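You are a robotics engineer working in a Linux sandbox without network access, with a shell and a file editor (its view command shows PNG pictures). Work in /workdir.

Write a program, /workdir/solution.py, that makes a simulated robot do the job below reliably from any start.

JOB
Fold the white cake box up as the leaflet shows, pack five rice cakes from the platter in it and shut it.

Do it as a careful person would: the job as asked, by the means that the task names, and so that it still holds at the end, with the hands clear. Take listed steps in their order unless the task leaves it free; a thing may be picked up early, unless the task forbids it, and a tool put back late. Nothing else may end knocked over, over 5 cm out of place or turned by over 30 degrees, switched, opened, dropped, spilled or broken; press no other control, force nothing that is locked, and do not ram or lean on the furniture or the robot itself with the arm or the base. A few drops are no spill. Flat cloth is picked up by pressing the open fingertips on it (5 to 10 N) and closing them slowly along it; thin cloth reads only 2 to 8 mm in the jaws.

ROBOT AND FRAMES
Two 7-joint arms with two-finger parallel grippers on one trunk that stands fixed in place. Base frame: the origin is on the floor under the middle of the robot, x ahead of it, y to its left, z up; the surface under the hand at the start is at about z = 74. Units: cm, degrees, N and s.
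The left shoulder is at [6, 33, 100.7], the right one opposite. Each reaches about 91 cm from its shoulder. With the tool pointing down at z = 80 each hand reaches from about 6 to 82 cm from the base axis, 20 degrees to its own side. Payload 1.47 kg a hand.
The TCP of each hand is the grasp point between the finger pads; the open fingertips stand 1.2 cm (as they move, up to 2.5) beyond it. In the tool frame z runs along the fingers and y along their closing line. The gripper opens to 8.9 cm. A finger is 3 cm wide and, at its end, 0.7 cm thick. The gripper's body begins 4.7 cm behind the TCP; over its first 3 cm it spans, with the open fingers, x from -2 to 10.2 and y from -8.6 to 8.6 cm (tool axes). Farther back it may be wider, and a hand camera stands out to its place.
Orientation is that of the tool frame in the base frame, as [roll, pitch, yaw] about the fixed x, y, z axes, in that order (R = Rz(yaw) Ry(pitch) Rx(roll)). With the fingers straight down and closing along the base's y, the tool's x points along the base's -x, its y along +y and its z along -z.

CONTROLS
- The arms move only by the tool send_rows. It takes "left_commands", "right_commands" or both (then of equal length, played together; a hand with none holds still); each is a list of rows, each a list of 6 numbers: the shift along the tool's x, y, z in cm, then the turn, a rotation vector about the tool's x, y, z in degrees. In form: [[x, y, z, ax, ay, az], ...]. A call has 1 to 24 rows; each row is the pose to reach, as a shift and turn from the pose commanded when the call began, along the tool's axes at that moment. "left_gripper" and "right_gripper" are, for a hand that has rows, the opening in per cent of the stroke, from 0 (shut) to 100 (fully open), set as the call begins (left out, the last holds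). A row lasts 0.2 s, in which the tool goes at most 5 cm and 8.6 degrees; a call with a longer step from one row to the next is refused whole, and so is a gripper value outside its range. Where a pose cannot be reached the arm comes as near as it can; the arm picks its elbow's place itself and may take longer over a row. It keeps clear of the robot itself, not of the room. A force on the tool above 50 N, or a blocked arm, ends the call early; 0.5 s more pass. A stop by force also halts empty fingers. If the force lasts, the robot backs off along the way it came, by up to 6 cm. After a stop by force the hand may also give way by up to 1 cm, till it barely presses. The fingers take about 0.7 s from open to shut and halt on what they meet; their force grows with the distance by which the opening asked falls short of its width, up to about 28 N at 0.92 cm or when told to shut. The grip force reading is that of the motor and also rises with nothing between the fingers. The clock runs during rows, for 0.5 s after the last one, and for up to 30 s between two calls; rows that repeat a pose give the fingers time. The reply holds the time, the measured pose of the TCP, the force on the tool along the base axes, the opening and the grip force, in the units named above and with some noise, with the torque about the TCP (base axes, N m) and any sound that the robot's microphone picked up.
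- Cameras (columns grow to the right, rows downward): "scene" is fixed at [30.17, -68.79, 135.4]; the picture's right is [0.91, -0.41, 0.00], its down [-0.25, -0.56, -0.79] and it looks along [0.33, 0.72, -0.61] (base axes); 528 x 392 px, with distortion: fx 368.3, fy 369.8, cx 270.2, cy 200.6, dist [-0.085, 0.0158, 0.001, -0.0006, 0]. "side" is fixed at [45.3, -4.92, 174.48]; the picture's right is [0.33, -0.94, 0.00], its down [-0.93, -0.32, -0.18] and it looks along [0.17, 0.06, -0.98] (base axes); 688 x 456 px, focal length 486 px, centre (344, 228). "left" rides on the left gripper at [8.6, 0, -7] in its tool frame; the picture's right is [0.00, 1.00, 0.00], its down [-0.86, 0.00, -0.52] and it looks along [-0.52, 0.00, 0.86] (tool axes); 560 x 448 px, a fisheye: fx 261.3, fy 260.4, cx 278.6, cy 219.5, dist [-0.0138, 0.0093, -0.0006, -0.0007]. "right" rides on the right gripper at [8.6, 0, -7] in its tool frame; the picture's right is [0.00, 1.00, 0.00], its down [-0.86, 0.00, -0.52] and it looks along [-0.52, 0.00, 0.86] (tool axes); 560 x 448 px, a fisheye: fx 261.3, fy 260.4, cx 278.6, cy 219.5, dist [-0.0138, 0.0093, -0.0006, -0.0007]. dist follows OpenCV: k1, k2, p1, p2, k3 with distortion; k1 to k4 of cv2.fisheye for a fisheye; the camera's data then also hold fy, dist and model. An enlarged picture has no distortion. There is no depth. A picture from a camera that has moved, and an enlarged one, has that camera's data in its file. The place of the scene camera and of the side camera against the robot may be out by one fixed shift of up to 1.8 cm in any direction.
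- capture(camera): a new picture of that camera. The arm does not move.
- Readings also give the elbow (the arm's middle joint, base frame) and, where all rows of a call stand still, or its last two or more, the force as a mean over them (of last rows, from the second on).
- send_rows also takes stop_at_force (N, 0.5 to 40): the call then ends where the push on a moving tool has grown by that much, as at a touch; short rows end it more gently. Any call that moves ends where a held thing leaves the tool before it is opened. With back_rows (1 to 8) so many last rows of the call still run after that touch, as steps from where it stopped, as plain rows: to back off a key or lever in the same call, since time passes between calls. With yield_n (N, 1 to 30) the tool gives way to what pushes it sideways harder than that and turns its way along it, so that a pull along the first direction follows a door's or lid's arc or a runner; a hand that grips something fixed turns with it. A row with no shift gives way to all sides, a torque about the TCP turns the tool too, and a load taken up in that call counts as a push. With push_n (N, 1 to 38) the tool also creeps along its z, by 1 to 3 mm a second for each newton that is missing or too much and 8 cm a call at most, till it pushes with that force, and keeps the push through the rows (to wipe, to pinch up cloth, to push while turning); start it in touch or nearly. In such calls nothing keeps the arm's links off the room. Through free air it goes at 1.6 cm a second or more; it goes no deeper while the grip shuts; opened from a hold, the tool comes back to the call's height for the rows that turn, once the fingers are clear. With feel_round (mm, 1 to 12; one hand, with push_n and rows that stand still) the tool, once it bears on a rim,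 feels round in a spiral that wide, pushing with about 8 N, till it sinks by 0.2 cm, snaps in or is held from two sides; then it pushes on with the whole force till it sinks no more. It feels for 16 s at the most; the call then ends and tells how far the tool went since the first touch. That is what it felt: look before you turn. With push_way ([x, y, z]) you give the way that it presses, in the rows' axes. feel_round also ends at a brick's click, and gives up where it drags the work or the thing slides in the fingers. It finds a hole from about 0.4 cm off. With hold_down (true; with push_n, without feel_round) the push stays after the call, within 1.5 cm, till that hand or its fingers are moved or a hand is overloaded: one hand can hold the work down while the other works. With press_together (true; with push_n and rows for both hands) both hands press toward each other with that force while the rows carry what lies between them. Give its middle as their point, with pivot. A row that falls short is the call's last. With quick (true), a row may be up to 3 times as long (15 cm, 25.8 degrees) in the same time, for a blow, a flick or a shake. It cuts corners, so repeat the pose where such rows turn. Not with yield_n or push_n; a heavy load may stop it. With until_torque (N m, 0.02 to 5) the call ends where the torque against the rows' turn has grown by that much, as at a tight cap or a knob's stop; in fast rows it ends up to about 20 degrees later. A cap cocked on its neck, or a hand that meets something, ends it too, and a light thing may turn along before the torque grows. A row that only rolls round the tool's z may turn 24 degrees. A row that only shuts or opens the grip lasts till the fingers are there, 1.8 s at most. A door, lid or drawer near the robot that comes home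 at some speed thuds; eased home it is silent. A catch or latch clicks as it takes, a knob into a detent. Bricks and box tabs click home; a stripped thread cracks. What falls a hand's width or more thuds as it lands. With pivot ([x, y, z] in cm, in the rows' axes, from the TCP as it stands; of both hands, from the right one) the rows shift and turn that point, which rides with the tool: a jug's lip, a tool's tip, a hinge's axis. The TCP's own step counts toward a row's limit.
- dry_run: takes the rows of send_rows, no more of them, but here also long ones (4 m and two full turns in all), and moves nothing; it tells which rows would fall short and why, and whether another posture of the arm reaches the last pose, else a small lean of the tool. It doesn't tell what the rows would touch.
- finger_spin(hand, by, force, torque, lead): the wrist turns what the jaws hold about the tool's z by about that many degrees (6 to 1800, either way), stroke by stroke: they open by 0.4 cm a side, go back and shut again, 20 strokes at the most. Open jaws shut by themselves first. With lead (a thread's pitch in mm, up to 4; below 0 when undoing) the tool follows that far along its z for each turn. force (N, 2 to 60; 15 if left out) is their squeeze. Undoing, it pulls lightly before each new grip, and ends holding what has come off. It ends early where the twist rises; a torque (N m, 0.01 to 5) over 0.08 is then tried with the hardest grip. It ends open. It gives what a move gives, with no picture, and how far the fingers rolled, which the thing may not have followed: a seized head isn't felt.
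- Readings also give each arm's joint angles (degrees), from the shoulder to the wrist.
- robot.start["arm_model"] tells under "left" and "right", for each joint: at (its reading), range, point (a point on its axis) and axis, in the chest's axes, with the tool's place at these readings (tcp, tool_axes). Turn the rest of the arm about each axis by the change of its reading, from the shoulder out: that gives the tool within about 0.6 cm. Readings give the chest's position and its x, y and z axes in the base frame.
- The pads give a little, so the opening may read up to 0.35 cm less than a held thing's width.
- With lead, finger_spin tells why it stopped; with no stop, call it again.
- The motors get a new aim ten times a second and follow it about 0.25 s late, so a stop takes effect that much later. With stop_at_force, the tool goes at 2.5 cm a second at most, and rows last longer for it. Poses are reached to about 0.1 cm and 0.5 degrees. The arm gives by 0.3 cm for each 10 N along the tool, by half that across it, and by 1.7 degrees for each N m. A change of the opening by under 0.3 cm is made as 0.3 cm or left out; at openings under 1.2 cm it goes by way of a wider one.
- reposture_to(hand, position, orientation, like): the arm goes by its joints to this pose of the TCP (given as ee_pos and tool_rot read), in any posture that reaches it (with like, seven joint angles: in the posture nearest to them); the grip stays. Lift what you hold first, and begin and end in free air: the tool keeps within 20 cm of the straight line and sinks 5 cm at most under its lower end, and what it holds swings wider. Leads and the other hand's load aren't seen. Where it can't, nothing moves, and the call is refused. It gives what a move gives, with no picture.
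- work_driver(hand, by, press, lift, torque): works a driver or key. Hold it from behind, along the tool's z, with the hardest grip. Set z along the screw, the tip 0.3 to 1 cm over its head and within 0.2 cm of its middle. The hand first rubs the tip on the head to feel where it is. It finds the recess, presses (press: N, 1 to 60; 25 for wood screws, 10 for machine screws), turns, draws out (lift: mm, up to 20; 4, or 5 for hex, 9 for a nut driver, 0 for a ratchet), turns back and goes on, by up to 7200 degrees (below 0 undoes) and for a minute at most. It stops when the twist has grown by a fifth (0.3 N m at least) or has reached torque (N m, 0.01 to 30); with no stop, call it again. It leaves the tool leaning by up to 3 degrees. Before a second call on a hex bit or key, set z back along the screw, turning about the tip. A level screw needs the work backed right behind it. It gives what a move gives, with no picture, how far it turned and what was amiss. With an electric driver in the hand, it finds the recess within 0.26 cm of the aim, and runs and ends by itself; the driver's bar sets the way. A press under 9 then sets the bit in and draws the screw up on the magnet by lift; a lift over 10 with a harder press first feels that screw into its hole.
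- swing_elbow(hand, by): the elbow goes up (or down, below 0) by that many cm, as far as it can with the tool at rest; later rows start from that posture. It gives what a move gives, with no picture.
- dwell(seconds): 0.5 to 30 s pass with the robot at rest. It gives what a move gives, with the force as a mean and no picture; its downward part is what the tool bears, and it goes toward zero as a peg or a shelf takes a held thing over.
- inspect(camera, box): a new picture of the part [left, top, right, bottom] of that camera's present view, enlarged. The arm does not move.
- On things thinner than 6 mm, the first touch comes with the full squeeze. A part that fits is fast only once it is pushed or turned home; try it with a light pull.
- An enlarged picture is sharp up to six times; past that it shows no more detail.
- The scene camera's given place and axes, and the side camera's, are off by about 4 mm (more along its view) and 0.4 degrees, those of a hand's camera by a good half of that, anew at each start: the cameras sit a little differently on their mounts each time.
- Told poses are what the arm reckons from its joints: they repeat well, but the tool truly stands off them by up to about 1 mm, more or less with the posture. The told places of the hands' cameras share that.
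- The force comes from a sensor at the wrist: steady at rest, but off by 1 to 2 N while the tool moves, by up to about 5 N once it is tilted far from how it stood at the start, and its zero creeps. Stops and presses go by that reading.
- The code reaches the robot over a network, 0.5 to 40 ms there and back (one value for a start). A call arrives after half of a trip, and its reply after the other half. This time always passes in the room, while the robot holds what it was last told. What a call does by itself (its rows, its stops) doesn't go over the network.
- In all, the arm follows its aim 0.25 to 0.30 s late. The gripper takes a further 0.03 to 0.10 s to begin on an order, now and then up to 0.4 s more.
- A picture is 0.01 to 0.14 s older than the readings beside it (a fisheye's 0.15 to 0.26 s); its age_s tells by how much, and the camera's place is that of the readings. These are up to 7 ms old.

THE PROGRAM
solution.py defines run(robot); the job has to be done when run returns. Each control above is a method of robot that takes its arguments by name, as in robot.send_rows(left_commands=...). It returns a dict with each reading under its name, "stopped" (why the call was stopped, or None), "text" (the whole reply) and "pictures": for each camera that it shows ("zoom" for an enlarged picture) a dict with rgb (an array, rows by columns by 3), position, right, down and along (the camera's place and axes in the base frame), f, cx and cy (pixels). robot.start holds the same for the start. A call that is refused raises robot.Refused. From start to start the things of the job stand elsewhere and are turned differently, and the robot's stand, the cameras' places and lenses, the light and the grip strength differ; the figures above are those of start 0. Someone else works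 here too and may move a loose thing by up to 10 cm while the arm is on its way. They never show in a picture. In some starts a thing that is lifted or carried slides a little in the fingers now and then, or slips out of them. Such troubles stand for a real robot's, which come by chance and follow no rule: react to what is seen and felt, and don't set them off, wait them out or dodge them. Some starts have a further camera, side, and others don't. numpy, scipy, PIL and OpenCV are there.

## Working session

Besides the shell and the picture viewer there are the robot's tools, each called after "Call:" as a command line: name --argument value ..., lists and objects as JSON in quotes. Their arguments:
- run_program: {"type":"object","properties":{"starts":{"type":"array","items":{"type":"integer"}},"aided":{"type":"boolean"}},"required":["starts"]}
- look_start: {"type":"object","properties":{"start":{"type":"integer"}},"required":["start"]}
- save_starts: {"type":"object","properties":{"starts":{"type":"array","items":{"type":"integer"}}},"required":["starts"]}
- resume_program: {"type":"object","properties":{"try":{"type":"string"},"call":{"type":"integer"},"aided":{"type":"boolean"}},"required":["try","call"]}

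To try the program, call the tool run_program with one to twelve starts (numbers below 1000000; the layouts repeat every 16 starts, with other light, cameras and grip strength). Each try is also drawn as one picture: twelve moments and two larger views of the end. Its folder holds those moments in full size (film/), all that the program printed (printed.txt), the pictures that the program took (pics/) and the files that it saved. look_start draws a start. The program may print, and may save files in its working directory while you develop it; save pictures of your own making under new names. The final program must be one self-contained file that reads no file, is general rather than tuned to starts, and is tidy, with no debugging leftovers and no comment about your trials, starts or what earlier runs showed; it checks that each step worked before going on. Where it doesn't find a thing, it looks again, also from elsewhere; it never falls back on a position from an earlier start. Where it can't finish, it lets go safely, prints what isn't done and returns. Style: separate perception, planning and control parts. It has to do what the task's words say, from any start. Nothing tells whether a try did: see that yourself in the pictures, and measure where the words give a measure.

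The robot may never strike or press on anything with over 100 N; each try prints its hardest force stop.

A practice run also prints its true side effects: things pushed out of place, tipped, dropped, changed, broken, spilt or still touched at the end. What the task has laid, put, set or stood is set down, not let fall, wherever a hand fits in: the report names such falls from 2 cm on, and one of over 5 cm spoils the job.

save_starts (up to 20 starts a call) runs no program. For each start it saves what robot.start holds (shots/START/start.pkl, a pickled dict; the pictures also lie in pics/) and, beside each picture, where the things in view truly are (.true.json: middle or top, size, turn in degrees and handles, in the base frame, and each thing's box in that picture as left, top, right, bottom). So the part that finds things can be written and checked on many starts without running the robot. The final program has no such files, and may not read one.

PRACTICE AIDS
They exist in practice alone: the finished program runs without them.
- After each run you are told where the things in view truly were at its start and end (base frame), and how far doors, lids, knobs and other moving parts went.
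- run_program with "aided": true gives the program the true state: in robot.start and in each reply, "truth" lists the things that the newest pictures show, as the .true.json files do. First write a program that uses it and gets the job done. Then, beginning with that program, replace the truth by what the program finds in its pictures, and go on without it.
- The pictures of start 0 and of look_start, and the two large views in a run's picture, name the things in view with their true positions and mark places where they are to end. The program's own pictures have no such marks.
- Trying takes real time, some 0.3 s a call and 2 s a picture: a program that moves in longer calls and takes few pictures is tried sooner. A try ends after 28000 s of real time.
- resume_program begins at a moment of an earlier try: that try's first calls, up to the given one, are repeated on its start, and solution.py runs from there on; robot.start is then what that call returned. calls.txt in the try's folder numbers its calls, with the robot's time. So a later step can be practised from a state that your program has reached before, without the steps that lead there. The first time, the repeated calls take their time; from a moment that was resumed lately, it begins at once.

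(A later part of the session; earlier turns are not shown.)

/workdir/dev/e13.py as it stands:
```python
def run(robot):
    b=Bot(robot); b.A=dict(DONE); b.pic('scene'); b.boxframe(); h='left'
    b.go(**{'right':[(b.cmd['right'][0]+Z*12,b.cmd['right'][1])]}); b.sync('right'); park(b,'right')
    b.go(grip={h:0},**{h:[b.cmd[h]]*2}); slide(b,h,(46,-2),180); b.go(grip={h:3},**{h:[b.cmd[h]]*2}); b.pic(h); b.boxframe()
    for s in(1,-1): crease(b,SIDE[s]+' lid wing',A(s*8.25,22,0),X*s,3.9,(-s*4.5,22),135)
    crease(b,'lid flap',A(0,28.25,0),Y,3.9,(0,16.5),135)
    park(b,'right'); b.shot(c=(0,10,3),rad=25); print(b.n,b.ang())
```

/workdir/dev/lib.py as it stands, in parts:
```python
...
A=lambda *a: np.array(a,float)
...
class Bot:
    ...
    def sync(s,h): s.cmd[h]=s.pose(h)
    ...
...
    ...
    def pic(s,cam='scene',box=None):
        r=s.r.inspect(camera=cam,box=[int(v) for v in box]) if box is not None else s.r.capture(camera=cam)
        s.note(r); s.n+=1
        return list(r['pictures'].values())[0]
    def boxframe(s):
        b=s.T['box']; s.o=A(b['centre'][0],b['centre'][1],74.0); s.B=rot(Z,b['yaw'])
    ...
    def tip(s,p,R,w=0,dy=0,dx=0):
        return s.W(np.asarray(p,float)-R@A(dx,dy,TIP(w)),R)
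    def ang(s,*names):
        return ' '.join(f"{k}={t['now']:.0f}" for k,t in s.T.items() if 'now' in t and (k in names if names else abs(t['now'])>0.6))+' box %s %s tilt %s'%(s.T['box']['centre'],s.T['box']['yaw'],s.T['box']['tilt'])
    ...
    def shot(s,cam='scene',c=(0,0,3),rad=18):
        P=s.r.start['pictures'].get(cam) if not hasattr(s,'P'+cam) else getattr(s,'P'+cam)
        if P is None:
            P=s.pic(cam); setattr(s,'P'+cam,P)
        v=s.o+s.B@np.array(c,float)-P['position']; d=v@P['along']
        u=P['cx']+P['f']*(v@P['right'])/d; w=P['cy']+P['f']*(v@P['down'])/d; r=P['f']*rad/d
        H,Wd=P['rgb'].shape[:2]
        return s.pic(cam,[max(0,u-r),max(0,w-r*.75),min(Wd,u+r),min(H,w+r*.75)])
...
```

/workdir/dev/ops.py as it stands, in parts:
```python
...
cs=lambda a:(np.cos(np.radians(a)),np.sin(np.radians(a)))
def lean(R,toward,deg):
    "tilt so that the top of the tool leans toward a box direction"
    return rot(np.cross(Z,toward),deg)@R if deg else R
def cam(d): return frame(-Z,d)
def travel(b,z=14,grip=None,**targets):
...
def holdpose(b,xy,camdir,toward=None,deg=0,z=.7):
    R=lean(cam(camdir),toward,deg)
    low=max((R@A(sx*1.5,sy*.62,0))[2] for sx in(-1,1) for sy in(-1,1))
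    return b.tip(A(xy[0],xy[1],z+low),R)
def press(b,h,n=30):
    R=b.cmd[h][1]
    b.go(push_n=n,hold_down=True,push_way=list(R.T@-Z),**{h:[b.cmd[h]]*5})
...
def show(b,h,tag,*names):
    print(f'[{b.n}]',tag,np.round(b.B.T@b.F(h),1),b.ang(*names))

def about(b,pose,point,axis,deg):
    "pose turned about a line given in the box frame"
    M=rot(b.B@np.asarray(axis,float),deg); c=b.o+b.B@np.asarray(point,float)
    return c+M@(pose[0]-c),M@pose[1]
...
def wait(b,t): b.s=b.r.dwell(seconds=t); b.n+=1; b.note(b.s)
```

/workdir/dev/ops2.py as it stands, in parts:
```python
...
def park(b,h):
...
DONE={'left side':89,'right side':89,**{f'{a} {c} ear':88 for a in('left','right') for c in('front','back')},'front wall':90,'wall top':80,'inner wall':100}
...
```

Call:
resume_program --try "033_start7" --call 156 --aided true

```text
start 7: the program crashed; ended at 401 s after 52 calls; force stops 0; side effects: cake box left dust is still touched; picture: runs/035_start7/film.png
truly, at the start (base frame, cm): white cake box middle [56.7, -8.0, 74.1], turned -169.0 degrees; rice cake middle [51.6, 15.8, 76.1], turned -143.0 degrees; white cake box inside top [56.7, -8.1, 74.3], turned -169.0 degrees; rice cake middle [47.1, 22.6, 76.1], turned 150.0 degrees; rice cake middle [52.2, 28.9, 76.1], turned 83.0 degrees; rice cake middle [59.8, 26.1, 76.1], turned 16.0 degrees; rice cake middle [59.4, 18.0, 76.1], turned -76.0 degrees; platter middle [54.0, 22.3, 74.5], turned -164.0 degrees; white cake box right side middle [45.8, -10.0, 74.1], turned to -0.0 degrees (shut 90.0, open 0.0); white cake box right front ear middle [43.8, 0.6, 74.1], turned to -0.0 degrees (shut 90.0, open 0.0); white cake box inner wall middle [53.7, 7.8, 74.1], turned to -0.0 degrees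 (shut 90.0, open 0.0); white cake box right back ear middle [47.8, -20.3, 74.1], turned to 0.0 degrees (shut 90.0, open 0.0); white cake box wall top middle [54.2, 5.1, 74.1], turned to -0.0 degrees (shut 90.0, open 0.0); white cake box front wall middle [54.7, 2.4, 74.1], turned to -0.0 degrees (shut 90.0, open 0.0); white cake box back wall middle [58.6, -18.4, 74.1], turned to -0.0 degrees (shut 90.0, open 0.0); white cake box right lid wing middle [50.7, -30.4, 74.1], turned to 0.0 degrees (shut 90.0, open 0.0)
truly, at the end (base frame, cm): white cake box middle [46.7, -2.6, 74.2], turned 180.0 degrees; rice cake middle [51.6, 15.8, 76.1], turned -143.0 degrees; white cake box inside top [46.7, -2.8, 74.3], turned 180.0 degrees; rice cake middle [47.1, 22.6, 76.1], turned 150.0 degrees; rice cake middle [52.2, 28.9, 76.1], turned 83.0 degrees; rice cake middle [59.8, 26.1, 76.1], turned 16.0 degrees; rice cake middle [59.4, 18.0, 76.1], turned -76.0 degrees; white cake box left lid wing middle [54.9, -23.6, 76.0], turned to 89.0 degrees (shut 90.0, open 0.0); white cake box lid middle [46.7, -23.3, 74.1], turned to 0.0 degrees (shut 90.0, open 0.0); white cake box lid flap middle [46.6, -32.9, 74.2], turned to 0.3 degrees (shut 90.0, open 0.0); white cake box right lid wing middle [38.1, -23.6, 76.0], turned to 78.7 degrees (shut 90.0, open 0.0); white cake box left back ear middle [52.7, -10.6, 76.6], turned to 87.3 degrees (shut 90.0, open 0.0); white cake box back wall middle [46.7, -13.2, 74.2], turned to -0.0 degrees (shut 90.0, open 0.0); white cake box right back ear middle [40.7, -10.6, 76.6], turned to 87.4 degrees (shut 90.0, open 0.0); white cake box left side middle [55.4, -2.7, 76.6], turned to 88.7 degrees (shut 90.0, open 0.0); white cake box right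 side middle [38.0, -2.6, 76.6], turned to 88.7 degrees (shut 90.0, open 0.0)
truly, parts that move: white cake box right side turns from 90 (shut) to 0 (open) degrees: -0 at the start, -0 to 88.7 on the way, 88.7 at the end; white cake box right front ear turns from 90 (shut) to 0 (open) degrees: -0 at the start, -0 to 89.8 on the way, 89.6 at the end; white cake box inner wall turns from 90 (shut) to 0 (open) degrees: -0 at the start, -0 to 102.9 on the way, 99.6 at the end; white cake box right back ear turns from 90 (shut) to 0 (open) degrees: 0 at the start, 0 to 87.5 on the way, 87.4 at the end; white cake box wall top turns from 90 (shut) to 0 (open) degrees: -0 at the start, -0 to 79.4 on the way, 79.4 at the end; white cake box front wall turns from 90 (shut) to 0 (open) degrees: -0 at the start, -0 to 90.3 on the way, 89.5 at the end; white cake box back wall turns from 90 (shut) to 0 (open) degrees: -0 at the start, -0.1 to 0.5 on the way, -0 at the end; white cake box right lid wing turns from 90 (shut) to 0 (open) degrees: 0 at the start, 0 to 134.3 on the way, 78.7 at the end
plan 0.5 right 1 (27, 270, 210)
  push 13.7 N give 0.93 shift -0.58 [-0.5  0.2]
[22] rest [-0.3 -0.3  0.1] right lid wing=17 box [46.8, -2.1, 74.2] -180.0 tilt 0
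[31] over [-0.8  0.4  1. ] right lid wing=134 box [46.5, -2.1, 74.2] 180.0 tilt 0
[34] rest [-0.3 -0.2  0.2] right lid wing=79 box [46.6, -2.1, 74.1] 180.0 tilt 0
plan 3.2 right 1 (27, 0, 0)
  push 14.0 N give 1.06 shift -0.14 [0.1 0.2]
[48] rest [-0.4  0.1  0.5] left lid wing=16 box [46.6, -2.6, 74.2] 180.0 tilt 0
  !52 left hand out of reach, approached as far as the arm can: row 2 (row 2: the arm would meet the other arm; short by 2.0 cm and 0.0 degrees)
Traceback (most recent call last):
  File "solution.py", line 351, in run
    for s in(1,-1): crease(b,SIDE[s]+' lid wing',A(s*8.25,22,0),X*s,3.9,(-s*4.5,22),135)
                    ~~~~~~^^^^^^^^^^^^^^^^^^^^^^^^^^^^^^^^^^^^^^^^^^^^^^^^^^^^^^^^^^^^^^
  File "solution.py", line 343, in crease
    b.go(**{o:[(b.cmd[o][0]+Z*12,b.cmd[o][1])]}); b.sync(o); park(b,o); c=hinge+Z*.15
                                                             ~~~~^^^^^
  File "solution.py", line 271, in park
    travel(b,z=22,**{h:(A(48,18,96) if h=='left' else A(42,-48,96),down(-40 if h=='left' else 20))})
    ~~~~~~^^^^^^^^^^^^^^^^^^^^^^^^^^^^^^^^^^^^^^^^^^^^^^^^^^^^^^^^^^^^^^^^^^^^^^^^^^^^^^^^^^^^^^^^^^
  File "solution.py", line 152, in travel
    b.go(**ups)
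    ~~~~^^^^^^^
  File "solution.py", line 52, in go
    if not ok and not ('stop_at_force' in kw and not short): raise Fail(s.s['stopped'] or 'short')
                                                             ^^^^^^^^^^^^^^^^^^^^^^^^^^^^^^^^^^^^^
<run_path>.Fail: short
```

```bash
cd /workdir; python3 - <<'E'
s=open('dev/ops2.py').read()
s=s.replace("b.go(**{o:[(b.cmd[o][0]+Z*12,b.cmd[o][1])]}); b.sync(o)","retreat(b,o)")
s=s.replace("    travel(b,z=22,**{h:(A(48,18,96)","    travel(b,z=10,**{h:(A(48,18,96)")
s+='''
def retreat(b,h):
    p,R=b.cmd[h]; b.go(**{h:[(p+Z*1.5,R),(p+Z*2-R[:,2]*7,R)]}); b.sync(h)
'''
open('dev/ops2.py','w').write(s)
E
dev/mk dev/arm.py dev/box.py dev/ops.py dev/ops2.py dev/e13.py
```

```text
(no output)
```

Call:
resume_program --try "033_start7" --call 156 --aided true

```text
start 7: the program ran to its end; ended at 479 s after 85 calls; force stops 0; side effects: none; picture: runs/036_start7/film.png
truly, at the start (base frame, cm): white cake box middle [56.7, -8.0, 74.1], turned -169.0 degrees; rice cake middle [51.6, 15.8, 76.1], turned -143.0 degrees; white cake box inside top [56.7, -8.1, 74.3], turned -169.0 degrees; rice cake middle [47.1, 22.6, 76.1], turned 150.0 degrees; rice cake middle [52.2, 28.9, 76.1], turned 83.0 degrees; rice cake middle [59.8, 26.1, 76.1], turned 16.0 degrees; rice cake middle [59.4, 18.0, 76.1], turned -76.0 degrees; platter middle [54.0, 22.3, 74.5], turned -164.0 degrees; white cake box right side middle [45.8, -10.0, 74.1], turned to -0.0 degrees (shut 90.0, open 0.0); white cake box right front ear middle [43.8, 0.6, 74.1], turned to -0.0 degrees (shut 90.0, open 0.0); white cake box inner wall middle [53.7, 7.8, 74.1], turned to -0.0 degrees (shut 90.0, open 0.0); white cake box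 right back ear middle [47.8, -20.3, 74.1], turned to 0.0 degrees (shut 90.0, open 0.0); white cake box wall top middle [54.2, 5.1, 74.1], turned to -0.0 degrees (shut 90.0, open 0.0); white cake box front wall middle [54.7, 2.4, 74.1], turned to -0.0 degrees (shut 90.0, open 0.0); white cake box back wall middle [58.6, -18.4, 74.1], turned to -0.0 degrees (shut 90.0, open 0.0); white cake box right lid wing middle [50.7, -30.4, 74.1], turned to 0.0 degrees (shut 90.0, open 0.0)
truly, at the end (base frame, cm): white cake box middle [46.8, -3.2, 74.1], turned -180.0 degrees; rice cake middle [51.6, 15.8, 76.1], turned -143.0 degrees; white cake box inside top [46.8, -3.3, 74.3], turned -180.0 degrees; rice cake middle [47.1, 22.6, 76.1], turned 150.0 degrees; rice cake middle [52.2, 28.9, 76.1], turned 83.0 degrees; rice cake middle [59.8, 26.1, 76.1], turned 16.0 degrees; rice cake middle [59.4, 18.0, 76.1], turned -76.0 degrees; white cake box wall top middle [46.8, 4.7, 79.0], turned to 79.6 degrees (shut 90.0, open 0.0); platter middle [54.0, 22.3, 74.5], turned -164.0 degrees; white cake box front wall middle [46.8, 5.0, 76.6], turned to 89.5 degrees (shut 90.0, open 0.0); white cake box inner wall middle [46.8, 4.3, 76.7], turned to 99.4 degrees (shut 90.0, open 0.0); white cake box left front ear middle [52.6, 4.7, 76.6], turned to 89.6 degrees (shut 90.0, open 0.0); white cake box right front ear middle [41.0, 4.7, 76.6], turned to 89.6 degrees (shut 90.0, open 0.0); white cake box lid flap middle [46.8, -31.8, 76.1], turned to 78.9 degrees (shut 90.0, open 0.0); white cake box left side middle [55.5, -3.2, 76.6], turned to 88.7 degrees (shut 90.0, open 0.0); white cake box right side middle [38.1, -3.2, 76.6], turned to 88.7 degrees (shut 90.0, open 0.0)
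truly, parts that move: white cake box right side turns from 90 (shut) to 0 (open) degrees: -0 at the start, -0 to 88.7 on the way, 88.7 at the end; white cake box right front ear turns from 90 (shut) to 0 (open) degrees: -0 at the start, -0 to 89.8 on the way, 89.6 at the end; white cake box inner wall turns from 90 (shut) to 0 (open) degrees: -0 at the start, -0 to 102.8 on the way, 99.4 at the end; white cake box right back ear turns from 90 (shut) to 0 (open) degrees: 0 at the start, 0 to 87.5 on the way, 87.3 at the end; white cake box wall top turns from 90 (shut) to 0 (open) degrees: -0 at the start, -0 to 79.6 on the way, 79.6 at the end; white cake box front wall turns from 90 (shut) to 0 (open) degrees: -0 at the start, -0 to 90.3 on the way, 89.5 at the end; white cake box back wall turns from 90 (shut) to 0 (open) degrees: -0 at the start, -0.2 to 0.5 on the way, -0 at the end; white cake box right lid wing turns from 90 (shut) to 0 (open) degrees: 0 at the start, -0.1 to 133.9 on the way, 78.7 at the end
plan 0.5 right 1 (27, 270, 210)
  push 14.2 N give 0.97 shift -0.54 [-0.5  0.1]
[19] rest [-0.4 -0.2  0.1] right lid wing=16 box [46.8, -2.3, 74.2] 180.0 tilt 0
[28] over [-0.6  0.2  0.8] right lid wing=134 box [46.6, -2.3, 74.2] -180.0 tilt 0
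[31] rest [-0.3 -0.2  0.4] right lid wing=79 box [46.4, -2.3, 74.1] -180.0 tilt 0
plan 3.2 right 1 (27, 0, 0)
  push 15.1 N give 1.00 shift -0.20 [0.2 0.2]
[44] rest [-0.3  0.   0.6] left lid wing=22 box [46.2, -2.8, 74.2] -180.0 tilt 0
[54] over [-0.1 -0.2  7.1] left lid wing=136 box [46.9, -2.9, 74.2] -180.0 tilt 0
[57] rest [-0.5  0.1  0.4] left lid wing=79 box [46.5, -2.8, 74.2] -180.0 tilt 0
plan 3.0 right -1 (27, 270, 270)
  push 19.6 N give 1.29 shift 0.09 [-0.1  0. ]
[70] rest [-0.2  0.1  0.5] lid flap=23 box [46.8, -3.1, 74.2] -180.0 tilt 0
[78] over [-1.   0.2  3.9] lid flap=135 box [46.9, -3.2, 74.2] 180.0 tilt 0
[81] rest [-0.3 -0.1  0.3] lid flap=79 box [46.8, -3.2, 74.1] -180.0 tilt 0
85 inner wall=99 front wall=90 wall top=80 right front ear=90 left front ear=90 right back ear=87 left back ear=87 right side=89 left side=89 right lid wing=79 lid flap=79 left lid wing=79 box [46.8, -3.2, 74.1] -180.0 tilt 0
```

```bash
cd /workdir; cat > dev/e14.py <<'E'
LD=('back wall','lid','lid flap','left lid wing','right lid wing')
def run(robot):
    b=Bot(robot); b.A=dict(DONE,**{'lid flap':79,'left lid wing':79,'right lid wing':79}); b.pic('scene'); b.boxframe(); h,o='right','left'
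    R=lean(cam(Y),Y,25); Q=lambda d,z:b.tip(A(0,28.25+d,z),R,dx=-1.6)
    travel(b,grip={h:0,o:0},right=Q(2,2.2),left=holdpose(b,(0,15.5),-Y,-Y,20)); press(b,o,20)
    b.go(step=.6,right=[Q(3*cs(a)[0]+.15*cs(a)[1],.15+3*cs(a)[1]-.15*cs(a)[0]+(.5 if a>140 else 0)) for a in range(90,176,12)]); wait(b,9); b.pic(h); show(b,h,'flap',*LD)
    b.go(right=[Q(-1,3),Q(1,6)]); show(b,h,'rest',*LD); retreat(b,o); b.boxframe()
    g=b.tip(A(0,28.1,1.5),cam(-X)); f=b.tip(A(0,-7.82,2.2),cam(-X))
    travel(b,grip={h:3,o:3},right=g,left=f); b.go(grip={h:0,o:0},right=[g]*3,left=[f]*3)
    c=A(0,8.15,.15); e=A(0,28.25,.15)
    up=lambda a:about(b,about(b,g,e,X,-a*.4),c,X,a)
    b.go(step=1.2,right=[up(a) for a in range(5,51,5)]); wait(b,6); b.pic(h); show(b,h,'lifted',*LD)
    b.go(step=1.2,right=[up(a) for a in range(45,24,-5)]); b.go(grip={h:3},right=[b.cmd[h]]*2); retreat(b,h); b.pic(h); show(b,h,'rest',*LD)
    R=lean(cam(Y),Y,45); P=lambda y,z:b.tip(A(0,y,z),R,dx=-1.6)
    travel(b,z=20,grip={h:0},right=P(31,4.5))
    b.go(step=1.5,right=[P(8.15+18*cs(a)[0],18*cs(a)[1]) for a in range(14,91,8)]); b.pic(h); show(b,h,'up',*LD)
    L=lambda a,r=13.2:P(8.15+r*cs(a)[0]+.15*cs(a)[1],4.97+r*cs(a)[1]-.15*cs(a)[0])
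    for a in(110,130,145):
        b.go(step=1.5,right=[L(a-10),L(a)]); b.pic(h); show(b,h,a,*LD)
        if a==110:
            b.go(grip={o:3},left=[f]*2); retreat(b,o); travel(b,z=10,grip={o:0},left=b.tip(A(0,-8.5,2.5),lean(cam(-Y),-Y,40),dx=-1.6))
    b.shot(c=(0,0,6),rad=16)
    for a in(155,163,170,175,179,181):
        b.go(step=.7,right=[L(a)]); b.pic(h); show(b,h,a,*LD)
    wait(b,12); b.go(right=[L(140)]); b.pic(h); show(b,h,'free',*LD); retreat(b,o); park(b,h); b.shot(c=(0,0,6),rad=16); print(b.n,b.ang())
E
dev/mk dev/arm.py dev/box.py dev/ops.py dev/ops2.py dev/e14.py
```

```text
(no output)
```

Call:
resume_program --try "036_start7" --call 241 --aided true

```text
start 7: the program crashed; ended at 562 s after 40 calls; force stops 1, the hardest at 57 N; side effects: cake box roll is still touched; cake box lid is still touched; cake box flap is still touched; picture: runs/037_start7/film.png
truly, at the start (base frame, cm): white cake box middle [56.7, -8.0, 74.1], turned -169.0 degrees; rice cake middle [51.6, 15.8, 76.1], turned -143.0 degrees; white cake box inside top [56.7, -8.1, 74.3], turned -169.0 degrees; rice cake middle [47.1, 22.6, 76.1], turned 150.0 degrees; rice cake middle [52.2, 28.9, 76.1], turned 83.0 degrees; rice cake middle [59.8, 26.1, 76.1], turned 16.0 degrees; rice cake middle [59.4, 18.0, 76.1], turned -76.0 degrees; platter middle [54.0, 22.3, 74.5], turned -164.0 degrees; white cake box right side middle [45.8, -10.0, 74.1], turned to -0.0 degrees (shut 90.0, open 0.0); white cake box right front ear middle [43.8, 0.6, 74.1], turned to -0.0 degrees (shut 90.0, open 0.0); white cake box inner wall middle [53.7, 7.8, 74.1], turned to -0.0 degrees (shut 90.0, open 0.0); white cake box right back ear middle [47.8, -20.3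, 74.1], turned to 0.0 degrees (shut 90.0, open 0.0); white cake box wall top middle [54.2, 5.1, 74.1], turned to -0.0 degrees (shut 90.0, open 0.0); white cake box front wall middle [54.7, 2.4, 74.1], turned to -0.0 degrees (shut 90.0, open 0.0); white cake box back wall middle [58.6, -18.4, 74.1], turned to -0.0 degrees (shut 90.0, open 0.0); white cake box right lid wing middle [50.7, -30.4, 74.1], turned to 0.0 degrees (shut 90.0, open 0.0)
truly, at the end (base frame, cm): white cake box middle [46.9, 4.8, 74.2], turned 173.0 degrees; rice cake middle [52.1, 17.0, 76.1], turned -140.0 degrees; white cake box inside top [46.8, 4.6, 74.3], turned 173.0 degrees; rice cake middle [47.4, 23.7, 76.0], turned 153.0 degrees; rice cake middle [52.1, 30.1, 76.1], turned 86.0 degrees; rice cake middle [59.8, 27.5, 76.1], turned 19.0 degrees; rice cake middle [59.8, 19.4, 76.1], turned -73.0 degrees; white cake box lid middle [46.5, 1.7, 84.7], turned to 40.5 degrees (shut 90.0, open 0.0); white cake box inner wall middle [47.8, 12.2, 76.7], turned to 97.5 degrees (shut 90.0, open 0.0); white cake box wall top middle [47.9, 12.6, 79.0], turned to 81.6 degrees (shut 90.0, open 0.0); white cake box front wall middle [47.9, 12.9, 76.6], turned to 89.5 degrees (shut 90.0, open 0.0); white cake box left front ear middle [53.6, 11.8, 76.6], turned to 89.8 degrees (shut 90.0, open 0.0); white cake box left lid wing middle [55.2, 2.2, 83.8], turned to 77.5 degrees (shut 90.0, open 0.0); white cake box back wall middle [45.8, -3.3, 76.6], turned to 90.7 degrees (shut 90.0, open 0.0); white cake box right side middle [38.2, 5.9, 76.6], turned to 88.7 degrees (shut 90.0, open 0.0); white cake box left back ear middle [51.9, -3.6, 76.6], turned to 94.1 degrees (shut 90.0, open 0.0)
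truly, parts that move: white cake box right side turns from 90 (shut) to 0 (open) degrees: -0 at the start, -0 to 88.9 on the way, 88.7 at the end; white cake box right front ear turns from 90 (shut) to 0 (open) degrees: -0 at the start, -0 to 89.8 on the way, 89.6 at the end; white cake box inner wall turns from 90 (shut) to 0 (open) degrees: -0 at the start, -0 to 102.8 on the way, 97.5 at the end; white cake box right back ear turns from 90 (shut) to 0 (open) degrees: 0 at the start, 0 to 87.5 on the way, 87.2 at the end; white cake box wall top turns from 90 (shut) to 0 (open) degrees: -0 at the start, -0 to 81.6 on the way, 81.6 at the end; white cake box front wall turns from 90 (shut) to 0 (open) degrees: -0 at the start, -0 to 90.3 on the way, 89.5 at the end; white cake box back wall turns from 90 (shut) to 0 (open) degrees: -0 at the start, -0.2 to 90.7 on the way, 90.7 at the end; white cake box right lid wing turns from 90 (shut) to 0 (open) degrees: 0 at the start, -0.1 to 133.9 on the way, 78.7 at the end
[8] flap [ 5.   2.3 14.8] lid flap=156 lid=0 right lid wing=79 left lid wing=79 back wall=-0 box [47.0, -3.3, 74.2] -180.0 tilt 0
[9] rest [-0.1  0.   0.3] lid flap=94 lid=0 right lid wing=79 left lid wing=79 back wall=-0 box [47.0, -3.3, 74.2] -180.0 tilt 0
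  !14 heard: click, click
[17] lifted [0.  1.3 0.6] lid flap=67 lid=13 right lid wing=79 left lid wing=79 back wall=-0 box [46.9, -3.3, 74.2] -180.0 tilt 0
[21] rest [-0.3  0.1  0.2] lid flap=81 lid=-1 right lid wing=79 left lid wing=79 back wall=-0 box [46.9, -3.3, 74.2] 180.0 tilt 0
[24] up [-0.2  1.   0. ] lid flap=81 lid=10 right lid wing=79 left lid wing=79 back wall=-0 box [46.9, -3.3, 74.3] 180.0 tilt 1
[26] 110 [-0.3  1.4  0.5] lid flap=81 lid=18 right lid wing=79 left lid wing=79 back wall=-0 box [46.8, -3.3, 74.3] 180.0 tilt 1
[31] 130 [-0.1  0.9  0.9] lid flap=81 lid=9 right lid wing=79 left lid wing=79 back wall=-0 box [46.3, 3.1, 75.1] 175.0 tilt 7
[33] 145 [-0.1  1.4  2.1] lid flap=81 lid=26 right lid wing=79 left lid wing=79 back wall=90 box [46.2, 3.2, 74.9] 174.0 tilt 5
[37] 155 [0.5 1.4 1.3] lid flap=81 lid=41 right lid wing=79 left lid wing=79 back wall=90 box [46.1, 3.8, 74.4] 173.0 tilt 2
[39] 163 [ 6.9 11.  24.3] lid flap=81 lid=42 right lid wing=79 left lid wing=78 back wall=91 box [46.5, 4.3, 74.1] 172.0 tilt 0
  !40 stopped in row 3 (right hand): the force on the tool passed its limit at 57 N (the readings are from after the stop); the commanded pose is now the measured one
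Traceback (most recent call last):
  File "solution.py", line 373, in run
    b.go(step=.7,right=[L(a)]); b.pic(h); show(b,h,a,*LD)
    ~~~~^^^^^^^^^^^^^^^^^^^^^^
  File "solution.py", line 52, in go
    if not ok and not ('stop_at_force' in kw and not short): raise Fail(s.s['stopped'] or 'short')
                                                             ^^^^^^^^^^^^^^^^^^^^^^^^^^^^^^^^^^^^^
<run_path>.Fail: stopped in row 3 (right hand): the force on the tool passed its limit at 57 N (the readings are from after the stop); the commanded pose is now the measured one
```

```bash
cd /workdir; ls; ls dev; wc -l dev/*.py; cat dev/lib.py
```

```text
dev
pics
runs
sheet.py
shots
solution.py
start0
arm.py
box.py
cam.py
e1.py
e10.py
e11.py
e12.py
e13.py
e14.py
e2.py
e3.py
e4.py
e5.py
e6.py
e7.py
e8.py
e9.py
grid.py
lib.py
mk
mont.py
ops.py
ops2.py
rect.py
top.py
   27 dev/arm.py
   27 dev/box.py
   16 dev/cam.py
   19 dev/e1.py
   19 dev/e10.py
    3 dev/e11.py
   11 dev/e12.py
    7 dev/e13.py
   25 dev/e14.py
   12 dev/e2.py
   13 dev/e3.py
   12 dev/e4.py
   12 dev/e5.py
   20 dev/e6.py
   12 dev/e7.py
    8 dev/e8.py
   14 dev/e9.py
   21 dev/grid.py
   87 dev/lib.py
   13 dev/mont.py
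   64 dev/ops.py
  144 dev/ops2.py
   19 dev/rect.py
   24 dev/top.py
  629 total
import numpy as np, cv2, time
np.set_printoptions(suppress=True,linewidth=200)
from scipy.spatial.transform import Rotation as Rot
from PIL import Image
A=lambda *a: np.array(a,float)
def rot(axis,deg):
    axis=np.asarray(axis,float); return Rot.from_rotvec(axis/np.linalg.norm(axis)*np.radians(deg)).as_matrix()
X,Y,Z=np.eye(3)
def frame(z,x):
    z=np.asarray(z,float);z=z/np.linalg.norm(z);x=np.asarray(x,float);x=x-z*(x@z);x/=np.linalg.norm(x)
    return np.column_stack([x,np.cross(z,x),z])
TIP=lambda w: float(np.interp(w,[0,1.5,3,4.5,6,7.5,8.9],[2.43,2.52,2.5,2.37,2.13,1.77,1.27]))
class Fail(Exception): pass
class Bot:
    def __init__(s,robot):
        s.r=robot; s.s=robot.start; s.cmd={}; s.T={}
        for h in('left','right'): s.sync(h)
        s.note(s.s); s.n=0
    def note(s,r):
        for t in r.get('truth',[]) or []:
            s.T[t['name'].replace('white cake box','').strip() or 'box']=t
    def pose(s,h): return np.array(s.s[h+'_ee_pos'],float),Rot.from_euler('xyz',s.s[h+'_tool_rot'],degrees=True).as_matrix()
    def sync(s,h): s.cmd[h]=s.pose(h)
    def F(s,h): return np.array(s.s[h+'_wrist_force'])
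    def dense(s,h,way,step,turn):
        p,R=s.cmd[h]; out=[]
        for p1,R1 in way:
            w=Rot.from_matrix(R.T@R1).as_rotvec()
            n=max(1,int(np.ceil(max(np.linalg.norm(p1-p)/step,np.degrees(np.linalg.norm(w))/turn)-1e-6)))
            out+=[(p+(p1-p)*(i+1)/n,R@Rot.from_rotvec(w*(i+1)/n).as_matrix()) for i in range(n)]
            p,R=p1,R1
        return out
    def go(s,step=3,turn=7,grip=None,ok=False,quiet=False,**kw):
        ways={h:s.dense(h,kw.pop(h),step,turn) for h in('left','right') if h in kw}
        n=max(len(w) for w in ways.values())
        for h,w in ways.items(): w+= [w[-1]]*(n-len(w))
        for k in range(0,n,24):
            a=dict(kw)
            for h,w in ways.items():
                p,R=s.cmd[h]
                a[h+'_commands']=[[float(v) for v in np.r_[R.T@(q-p),Rot.from_matrix(R.T@Q).as_rotvec(degrees=True)]] for q,Q in w[k:k+24]]
                s.cmd[h]=w[k:k+24][-1]
                if grip and h in grip and k==0: a[h+'_gripper']=float(np.clip(grip[h]/8.9*100,0,100))
            s.s=s.r.send_rows(**a); s.n+=1; s.note(s.s)
            ex=[l for l in s.s['text'].split('\n') if not any(l.startswith(x) for x in('clock','left_','right_','chest','truth')) and 'joints allow' not in l and 'so far' not in l]
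            if ex and not quiet: print(f'  !{s.n}',' | '.join(ex).replace('the force on the tool changed by as much as was asked; the commanded pose now lies on the row\'s line, as far along as the tool got','touch')[:260])
            short=any('out of reach' in l for l in ex)
            if s.s['stopped'] or short:
                for h in ways: s.sync(h)
                if s.s['stopped'] and 'left the tool' in s.s['stopped']:
                    return s.go(step=step,turn=turn,**{h:[w[-1]] for h,w in ways.items()},**kw)
                if not ok and not ('stop_at_force' in kw and not short): raise Fail(s.s['stopped'] or 'short')
                return False
        return True
    def grip(s,h,w): s.go(grip={h:w},**{h:[s.cmd[h]]})
    def pic(s,cam='scene',box=None):
        r=s.r.inspect(camera=cam,box=[int(v) for v in box]) if box is not None else s.r.capture(camera=cam)
        s.note(r); s.n+=1
        return list(r['pictures'].values())[0]
    def boxframe(s):
        b=s.T['box']; s.o=A(b['centre'][0],b['centre'][1],74.0); s.B=rot(Z,b['yaw'])
    def W(s,p,R): return s.o+s.B@np.asarray(p,float), s.B@R
    def tip(s,p,R,w=0,dy=0,dx=0):
        return s.W(np.asarray(p,float)-R@A(dx,dy,TIP(w)),R)
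    def ang(s,*names):
        return ' '.join(f"{k}={t['now']:.0f}" for k,t in s.T.items() if 'now' in t and (k in names if names else abs(t['now'])>0.6))+' box %s %s tilt %s'%(s.T['box']['centre'],s.T['box']['yaw'],s.T['box']['tilt'])
    def rep(s,h,tag=''):
        p,R=s.pose(h); w=s.s[h+'_gripper_width']
        print(f"[{s.n}] {tag} {h[0]} tcp",np.round(s.B.T@(p-s.o),2),'F',np.round(s.B.T@s.F(h),1),'T',np.round(s.B.T@np.array(s.s[h+'_ft_torque']),2),'w',w,s.s[h+'_grasp_force'])
    def shot(s,cam='scene',c=(0,0,3),rad=18):
        P=s.r.start['pictures'].get(cam) if not hasattr(s,'P'+cam) else getattr(s,'P'+cam)
        if P is None:
            P=s.pic(cam); setattr(s,'P'+cam,P)
        v=s.o+s.B@np.array(c,float)-P['position']; d=v@P['along']
        u=P['cx']+P['f']*(v@P['right'])/d; w=P['cy']+P['f']*(v@P['down'])/d; r=P['f']*rad/d
        H,Wd=P['rgb'].shape[:2]
        return s.pic(cam,[max(0,u-r),max(0,w-r*.75),min(Wd,u+r),min(H,w+r*.75)])
def down(yaw):
    "tool straight down, camera toward base azimuth yaw"
    return frame(-Z,rot(Z,yaw)@X)
def yaw_of(R,h):
    a=np.degrees(np.arctan2(R[1,0],R[0,0]))
    lo=-215 if h=='left' else -150
    return (a-lo)%360+lo
def turnway(b,h,p,yaw,n=None):
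    p0,R0=b.cmd[h]; y0=yaw_of(R0,h); n=max(1,int(abs(yaw-y0)/40)+1)
    return [(p0+(p-p0)*(i+1)/n,down(y0+(yaw-y0)*(i+1)/n)) for i in range(n)]
```

```bash
cd /workdir; cat dev/arm.py dev/box.py dev/ops.py
```

```text
SHOULDER={'left':A(6,33,100.7),'right':A(6,-33,100.7)}
unit=lambda v:v/np.linalg.norm(v)
def posture(h,p,R):
    "elbow, bend of the forearm, wrist, stretch and roll of the arm, elbow up"
    S=SHOULDER[h]; z=R[:,2]; top=p-24.7*z; a=unit(top-S)
    for _ in range(4):
        u=unit(a-z*(a@z)); W=top-7.6*u; d=np.linalg.norm(W-S); e=(W-S)/d
        up=unit(Z-e*e[2]); k=min(d,64.8); s=(k*k+29.77**2-35.12**2)/(2*k)
        E=S+e*s+up*np.sqrt(max(29.77**2-s*s,0))
        f=unit(W-E); n=np.cross(np.cross(e,up),f)
        a=f*.975-n*.221
    roll=np.degrees(np.arctan2(np.cross(u,R[:,0])@-z,u@R[:,0]))
    return dict(E=E,B=W-34.25*a,W=W,top=top,stretch=d,roll=roll,bend=np.degrees(np.arccos(np.clip(a@z,-1,1))))
def hand_spheres(w):
    t=TIP(w); s=[(8.8,0,-7.9,2.2),(5,0,-11,2)]
    for g in(-1,1):
        s+=[(x,g*(w/2+.31),t-z,.6) for x in(-1,1) for z in(.6,1.9,3.3)]
        s+=[(0,g*(w/2+1),t-2.8,1),(0,g*(2.6+.44*w),t-4.6,1.1),(0,g*(4+.38*w),t-6.4,1.2),(0,g*2.6,-7.4,2.8),(0,g*2,-10,3.4),(0,g*1.8,-13,3.7),(-4.2,g*2.2,-10,2.1)]
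    return np.array(s)
def spheres(h,p,R,w):
    "spheres (x, y, z, radius) along forearm, wrist and hand"
    q=posture(h,p,R); line=lambda a,b,n,r:np.c_[np.linspace(a,b,n),np.full(n,r)]
    s=hand_spheres(w); s[:,:3]=p+s[:,:3]@R.T
    return np.vstack([s,line(q['B'],q['W'],10,5),line(q['W'],q['top'],3,5),line(q['top'],p-15*R[:,2],4,4.5)]),q
def gap(a,b):
    return (np.linalg.norm(a[:,None,:3]-b[None,:,:3],axis=2)-a[:,None,3]-b[None,:,3]).min()
def ease(q): return min((64.5-q['stretch'])*.7,(170-abs(q['roll']))/8)
def mirror(P): return [(-x,y) for x,y in P]
def rect(x,y0,y1,x1=None): x1=x1 or x; return [(x,y0),(x1,y1),(-x1,y1),(-x,y0)]
PANELS={'base':(None,None,None,rect(8.65,-8.15,8.15)),
 'front wall':('base',(0,-8.15),(0,-1),rect(8.8,-8.15,-12.97)),
 'wall top':('front wall',(0,-12.97),(0,-1),rect(8.4,-12.97,-13.63)),
 'inner wall':('wall top',(0,-13.63),(0,-1),rect(8.35,-13.63,-18.3,8.1)),
 'back wall':('base',(0,8.15),(0,1),rect(8.65,8.15,12.97)),
 'lid':('back wall',(0,12.97),(0,1),rect(8.25,12.97,28.25)),
 'lid flap':('lid',(0,28.25),(0,1),rect(7.7,28.25,32.15,6.55))}
SIDE={1:'right',-1:'left'}
for s,n in SIDE.items():
    m=(lambda P:P) if s>0 else mirror
    PANELS[n+' side']=('base',(s*8.65,0),(s,0),m([(8.65,-7.85),(13.45,-7.85),(13.45,7.85),(8.65,7.85)]))
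    PANELS[n+' front ear']=(n+' side',(0,-7.85),(0,-1),m([(8.95,-7.85),(8.95,-13.8),(12.2,-13.8),(13.25,-11.8),(13.25,-7.85)]))
    PANELS[n+' back ear']=(n+' side',(0,7.85),(0,1),m([(8.95,7.85),(8.95,13.3),(12.2,13.3),(13.25,11.3),(13.25,7.85)]))
    PANELS[n+' lid wing']=('lid',(s*8.25,0),(s,0),m([(8.25,13.55),(9.0,13.75),(9.8,14.3),(10.6,15.15),(11.4,16.4),(12.15,17.95),(12.15,26.1),(8.25,27.5)]))
def placed(name,P,ang):
    "points of the flat blank (z from the table) carried along with their panel"
    P=np.array(P,float)
    while PANELS[name][0]:
        par,c,out,_=PANELS[name]; c=A(*c,.15)
        if ang.get(name): P=c+(P-c)@rot(np.cross(A(*out,0),Z),ang[name]).T
        name=par
    return P
def outline(name,ang,z=.15): return placed(name,[(x,y,z) for x,y in PANELS[name][3]],ang)
def rim(name,ang,step=1.):
    P=outline(name,ang); return np.vstack([np.linspace(a,c,int(np.linalg.norm(c-a)/step)+2) for a,c in zip(P,np.roll(P,-1,0))])
OTHER={'left':'right','right':'left'}
cs=lambda a:(np.cos(np.radians(a)),np.sin(np.radians(a)))
def lean(R,toward,deg):
    "tilt so that the top of the tool leans toward a box direction"
    return rot(np.cross(Z,toward),deg)@R if deg else R
def cam(d): return frame(-Z,d)
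def travel(b,z=14,grip=None,**targets):
    "up, turn by the free way, over"
    ups={h:[(A(*b.cmd[h][0][:2],max(b.cmd[h][0][2],74+z)),b.cmd[h][1])] for h in targets}
    if any(ups[h][0][0][2]-b.cmd[h][0][2]>.3 for h in ups):
        b.go(**ups)
        for h in ups: b.sync(h)
    for h in targets: elbow(b,h)
    ways={}
    for h,(p,R) in targets.items():
        p0,R0=b.cmd[h]; p1=A(p[0],p[1],max(p[2],74+z))
        sh=A(6,33 if h=='left' else -33,0)
        radial=lambda p,t:(lambda v:np.degrees(np.arctan2(v[1],v[0])))(p-sh+Rot.from_rotvec(t).apply(Z)*22)
        def split(p,R):
            T=Rot.align_vectors([R[:,2]],[-Z])[0]; x=T.as_matrix().T@R[:,0]; t=T.as_rotvec()
            return t,(np.degrees(np.arctan2(x[1],x[0]))-radial(p,t)+180)%360-180
        (t0,y0),(t1,y1)=split(p0,R0),split(p1,R)
        j=b.s[h+'_joint angles'][6]*(1 if h=='left' else -1); y0+=360*round((j-y0)/360)
        n=int(max(abs(y1-y0)/7,np.linalg.norm(p1-p0)/3.5,np.degrees(np.linalg.norm(t1-t0))/4))+1
        ways[h]=[]
        for f in np.arange(1,n+1)/n:
            q,t=p0+(p1-p0)*f,t0+(t1-t0)*f
            ways[h].append((q,Rot.from_rotvec(t).as_matrix()@down(radial(q,t)+y0+(y1-y0)*f)))
        ways[h].append((p,R))
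    if len(ways)==2:
        def worst(order):
            cur={h:b.cmd[h] for h in OTHER}; m=99
            for h in order:
                S=spheres(OTHER[h],*cur[OTHER[h]],6)[0]
                m=min([m]+[gap(spheres(h,*q,6)[0],S) for q in ways[h][:-1:2]]); cur[h]=ways[h][-1]
            return m
        for h in max((('left','right'),('right','left')),key=worst): b.go(step=4,turn=8.4,grip=grip,**{h:ways[h]})
    else: b.go(step=4,turn=8.4,grip=grip,**ways)
def holdpose(b,xy,camdir,toward=None,deg=0,z=.7):
    R=lean(cam(camdir),toward,deg)
    low=max((R@A(sx*1.5,sy*.62,0))[2] for sx in(-1,1) for sy in(-1,1))
    return b.tip(A(xy[0],xy[1],z+low),R)
def press(b,h,n=30):
    R=b.cmd[h][1]
    b.go(push_n=n,hold_down=True,push_way=list(R.T@-Z),**{h:[b.cmd[h]]*5})
def padpose(b,out,camdir,w,tilt):
    R=lean(cam(camdir),out,tilt); sg=np.sign(R[:,1]@out)
    return lambda p:b.tip(p,R,w=w,dy=sg*w/2)
def show(b,h,tag,*names):
    print(f'[{b.n}]',tag,np.round(b.B.T@b.F(h),1),b.ang(*names))

def about(b,pose,point,axis,deg):
    "pose turned about a line given in the box frame"
    M=rot(b.B@np.asarray(axis,float),deg); c=b.o+b.B@np.asarray(point,float)
    return c+M@(pose[0]-c),M@pose[1]
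def pushgo(b,h,way,n=30,**kw):
    return b.go(push_n=n,hold_down=True,push_way=list(b.cmd[h][1].T@-Z),**{h:way},**kw)

def elbow(b,h):
    E=posture(h,*b.cmd[h])['E']; e=np.array(b.s[h+'_elbow'])
    if np.linalg.norm(E-e)>2.5 and E[2]-e[2]>.3:
        b.s=b.r.swing_elbow(hand=h,by=float(max(1,E[2]-e[2]))); b.n+=1; b.sync(h)

def wait(b,t): b.s=b.r.dwell(seconds=t); b.n+=1; b.note(b.s)
```

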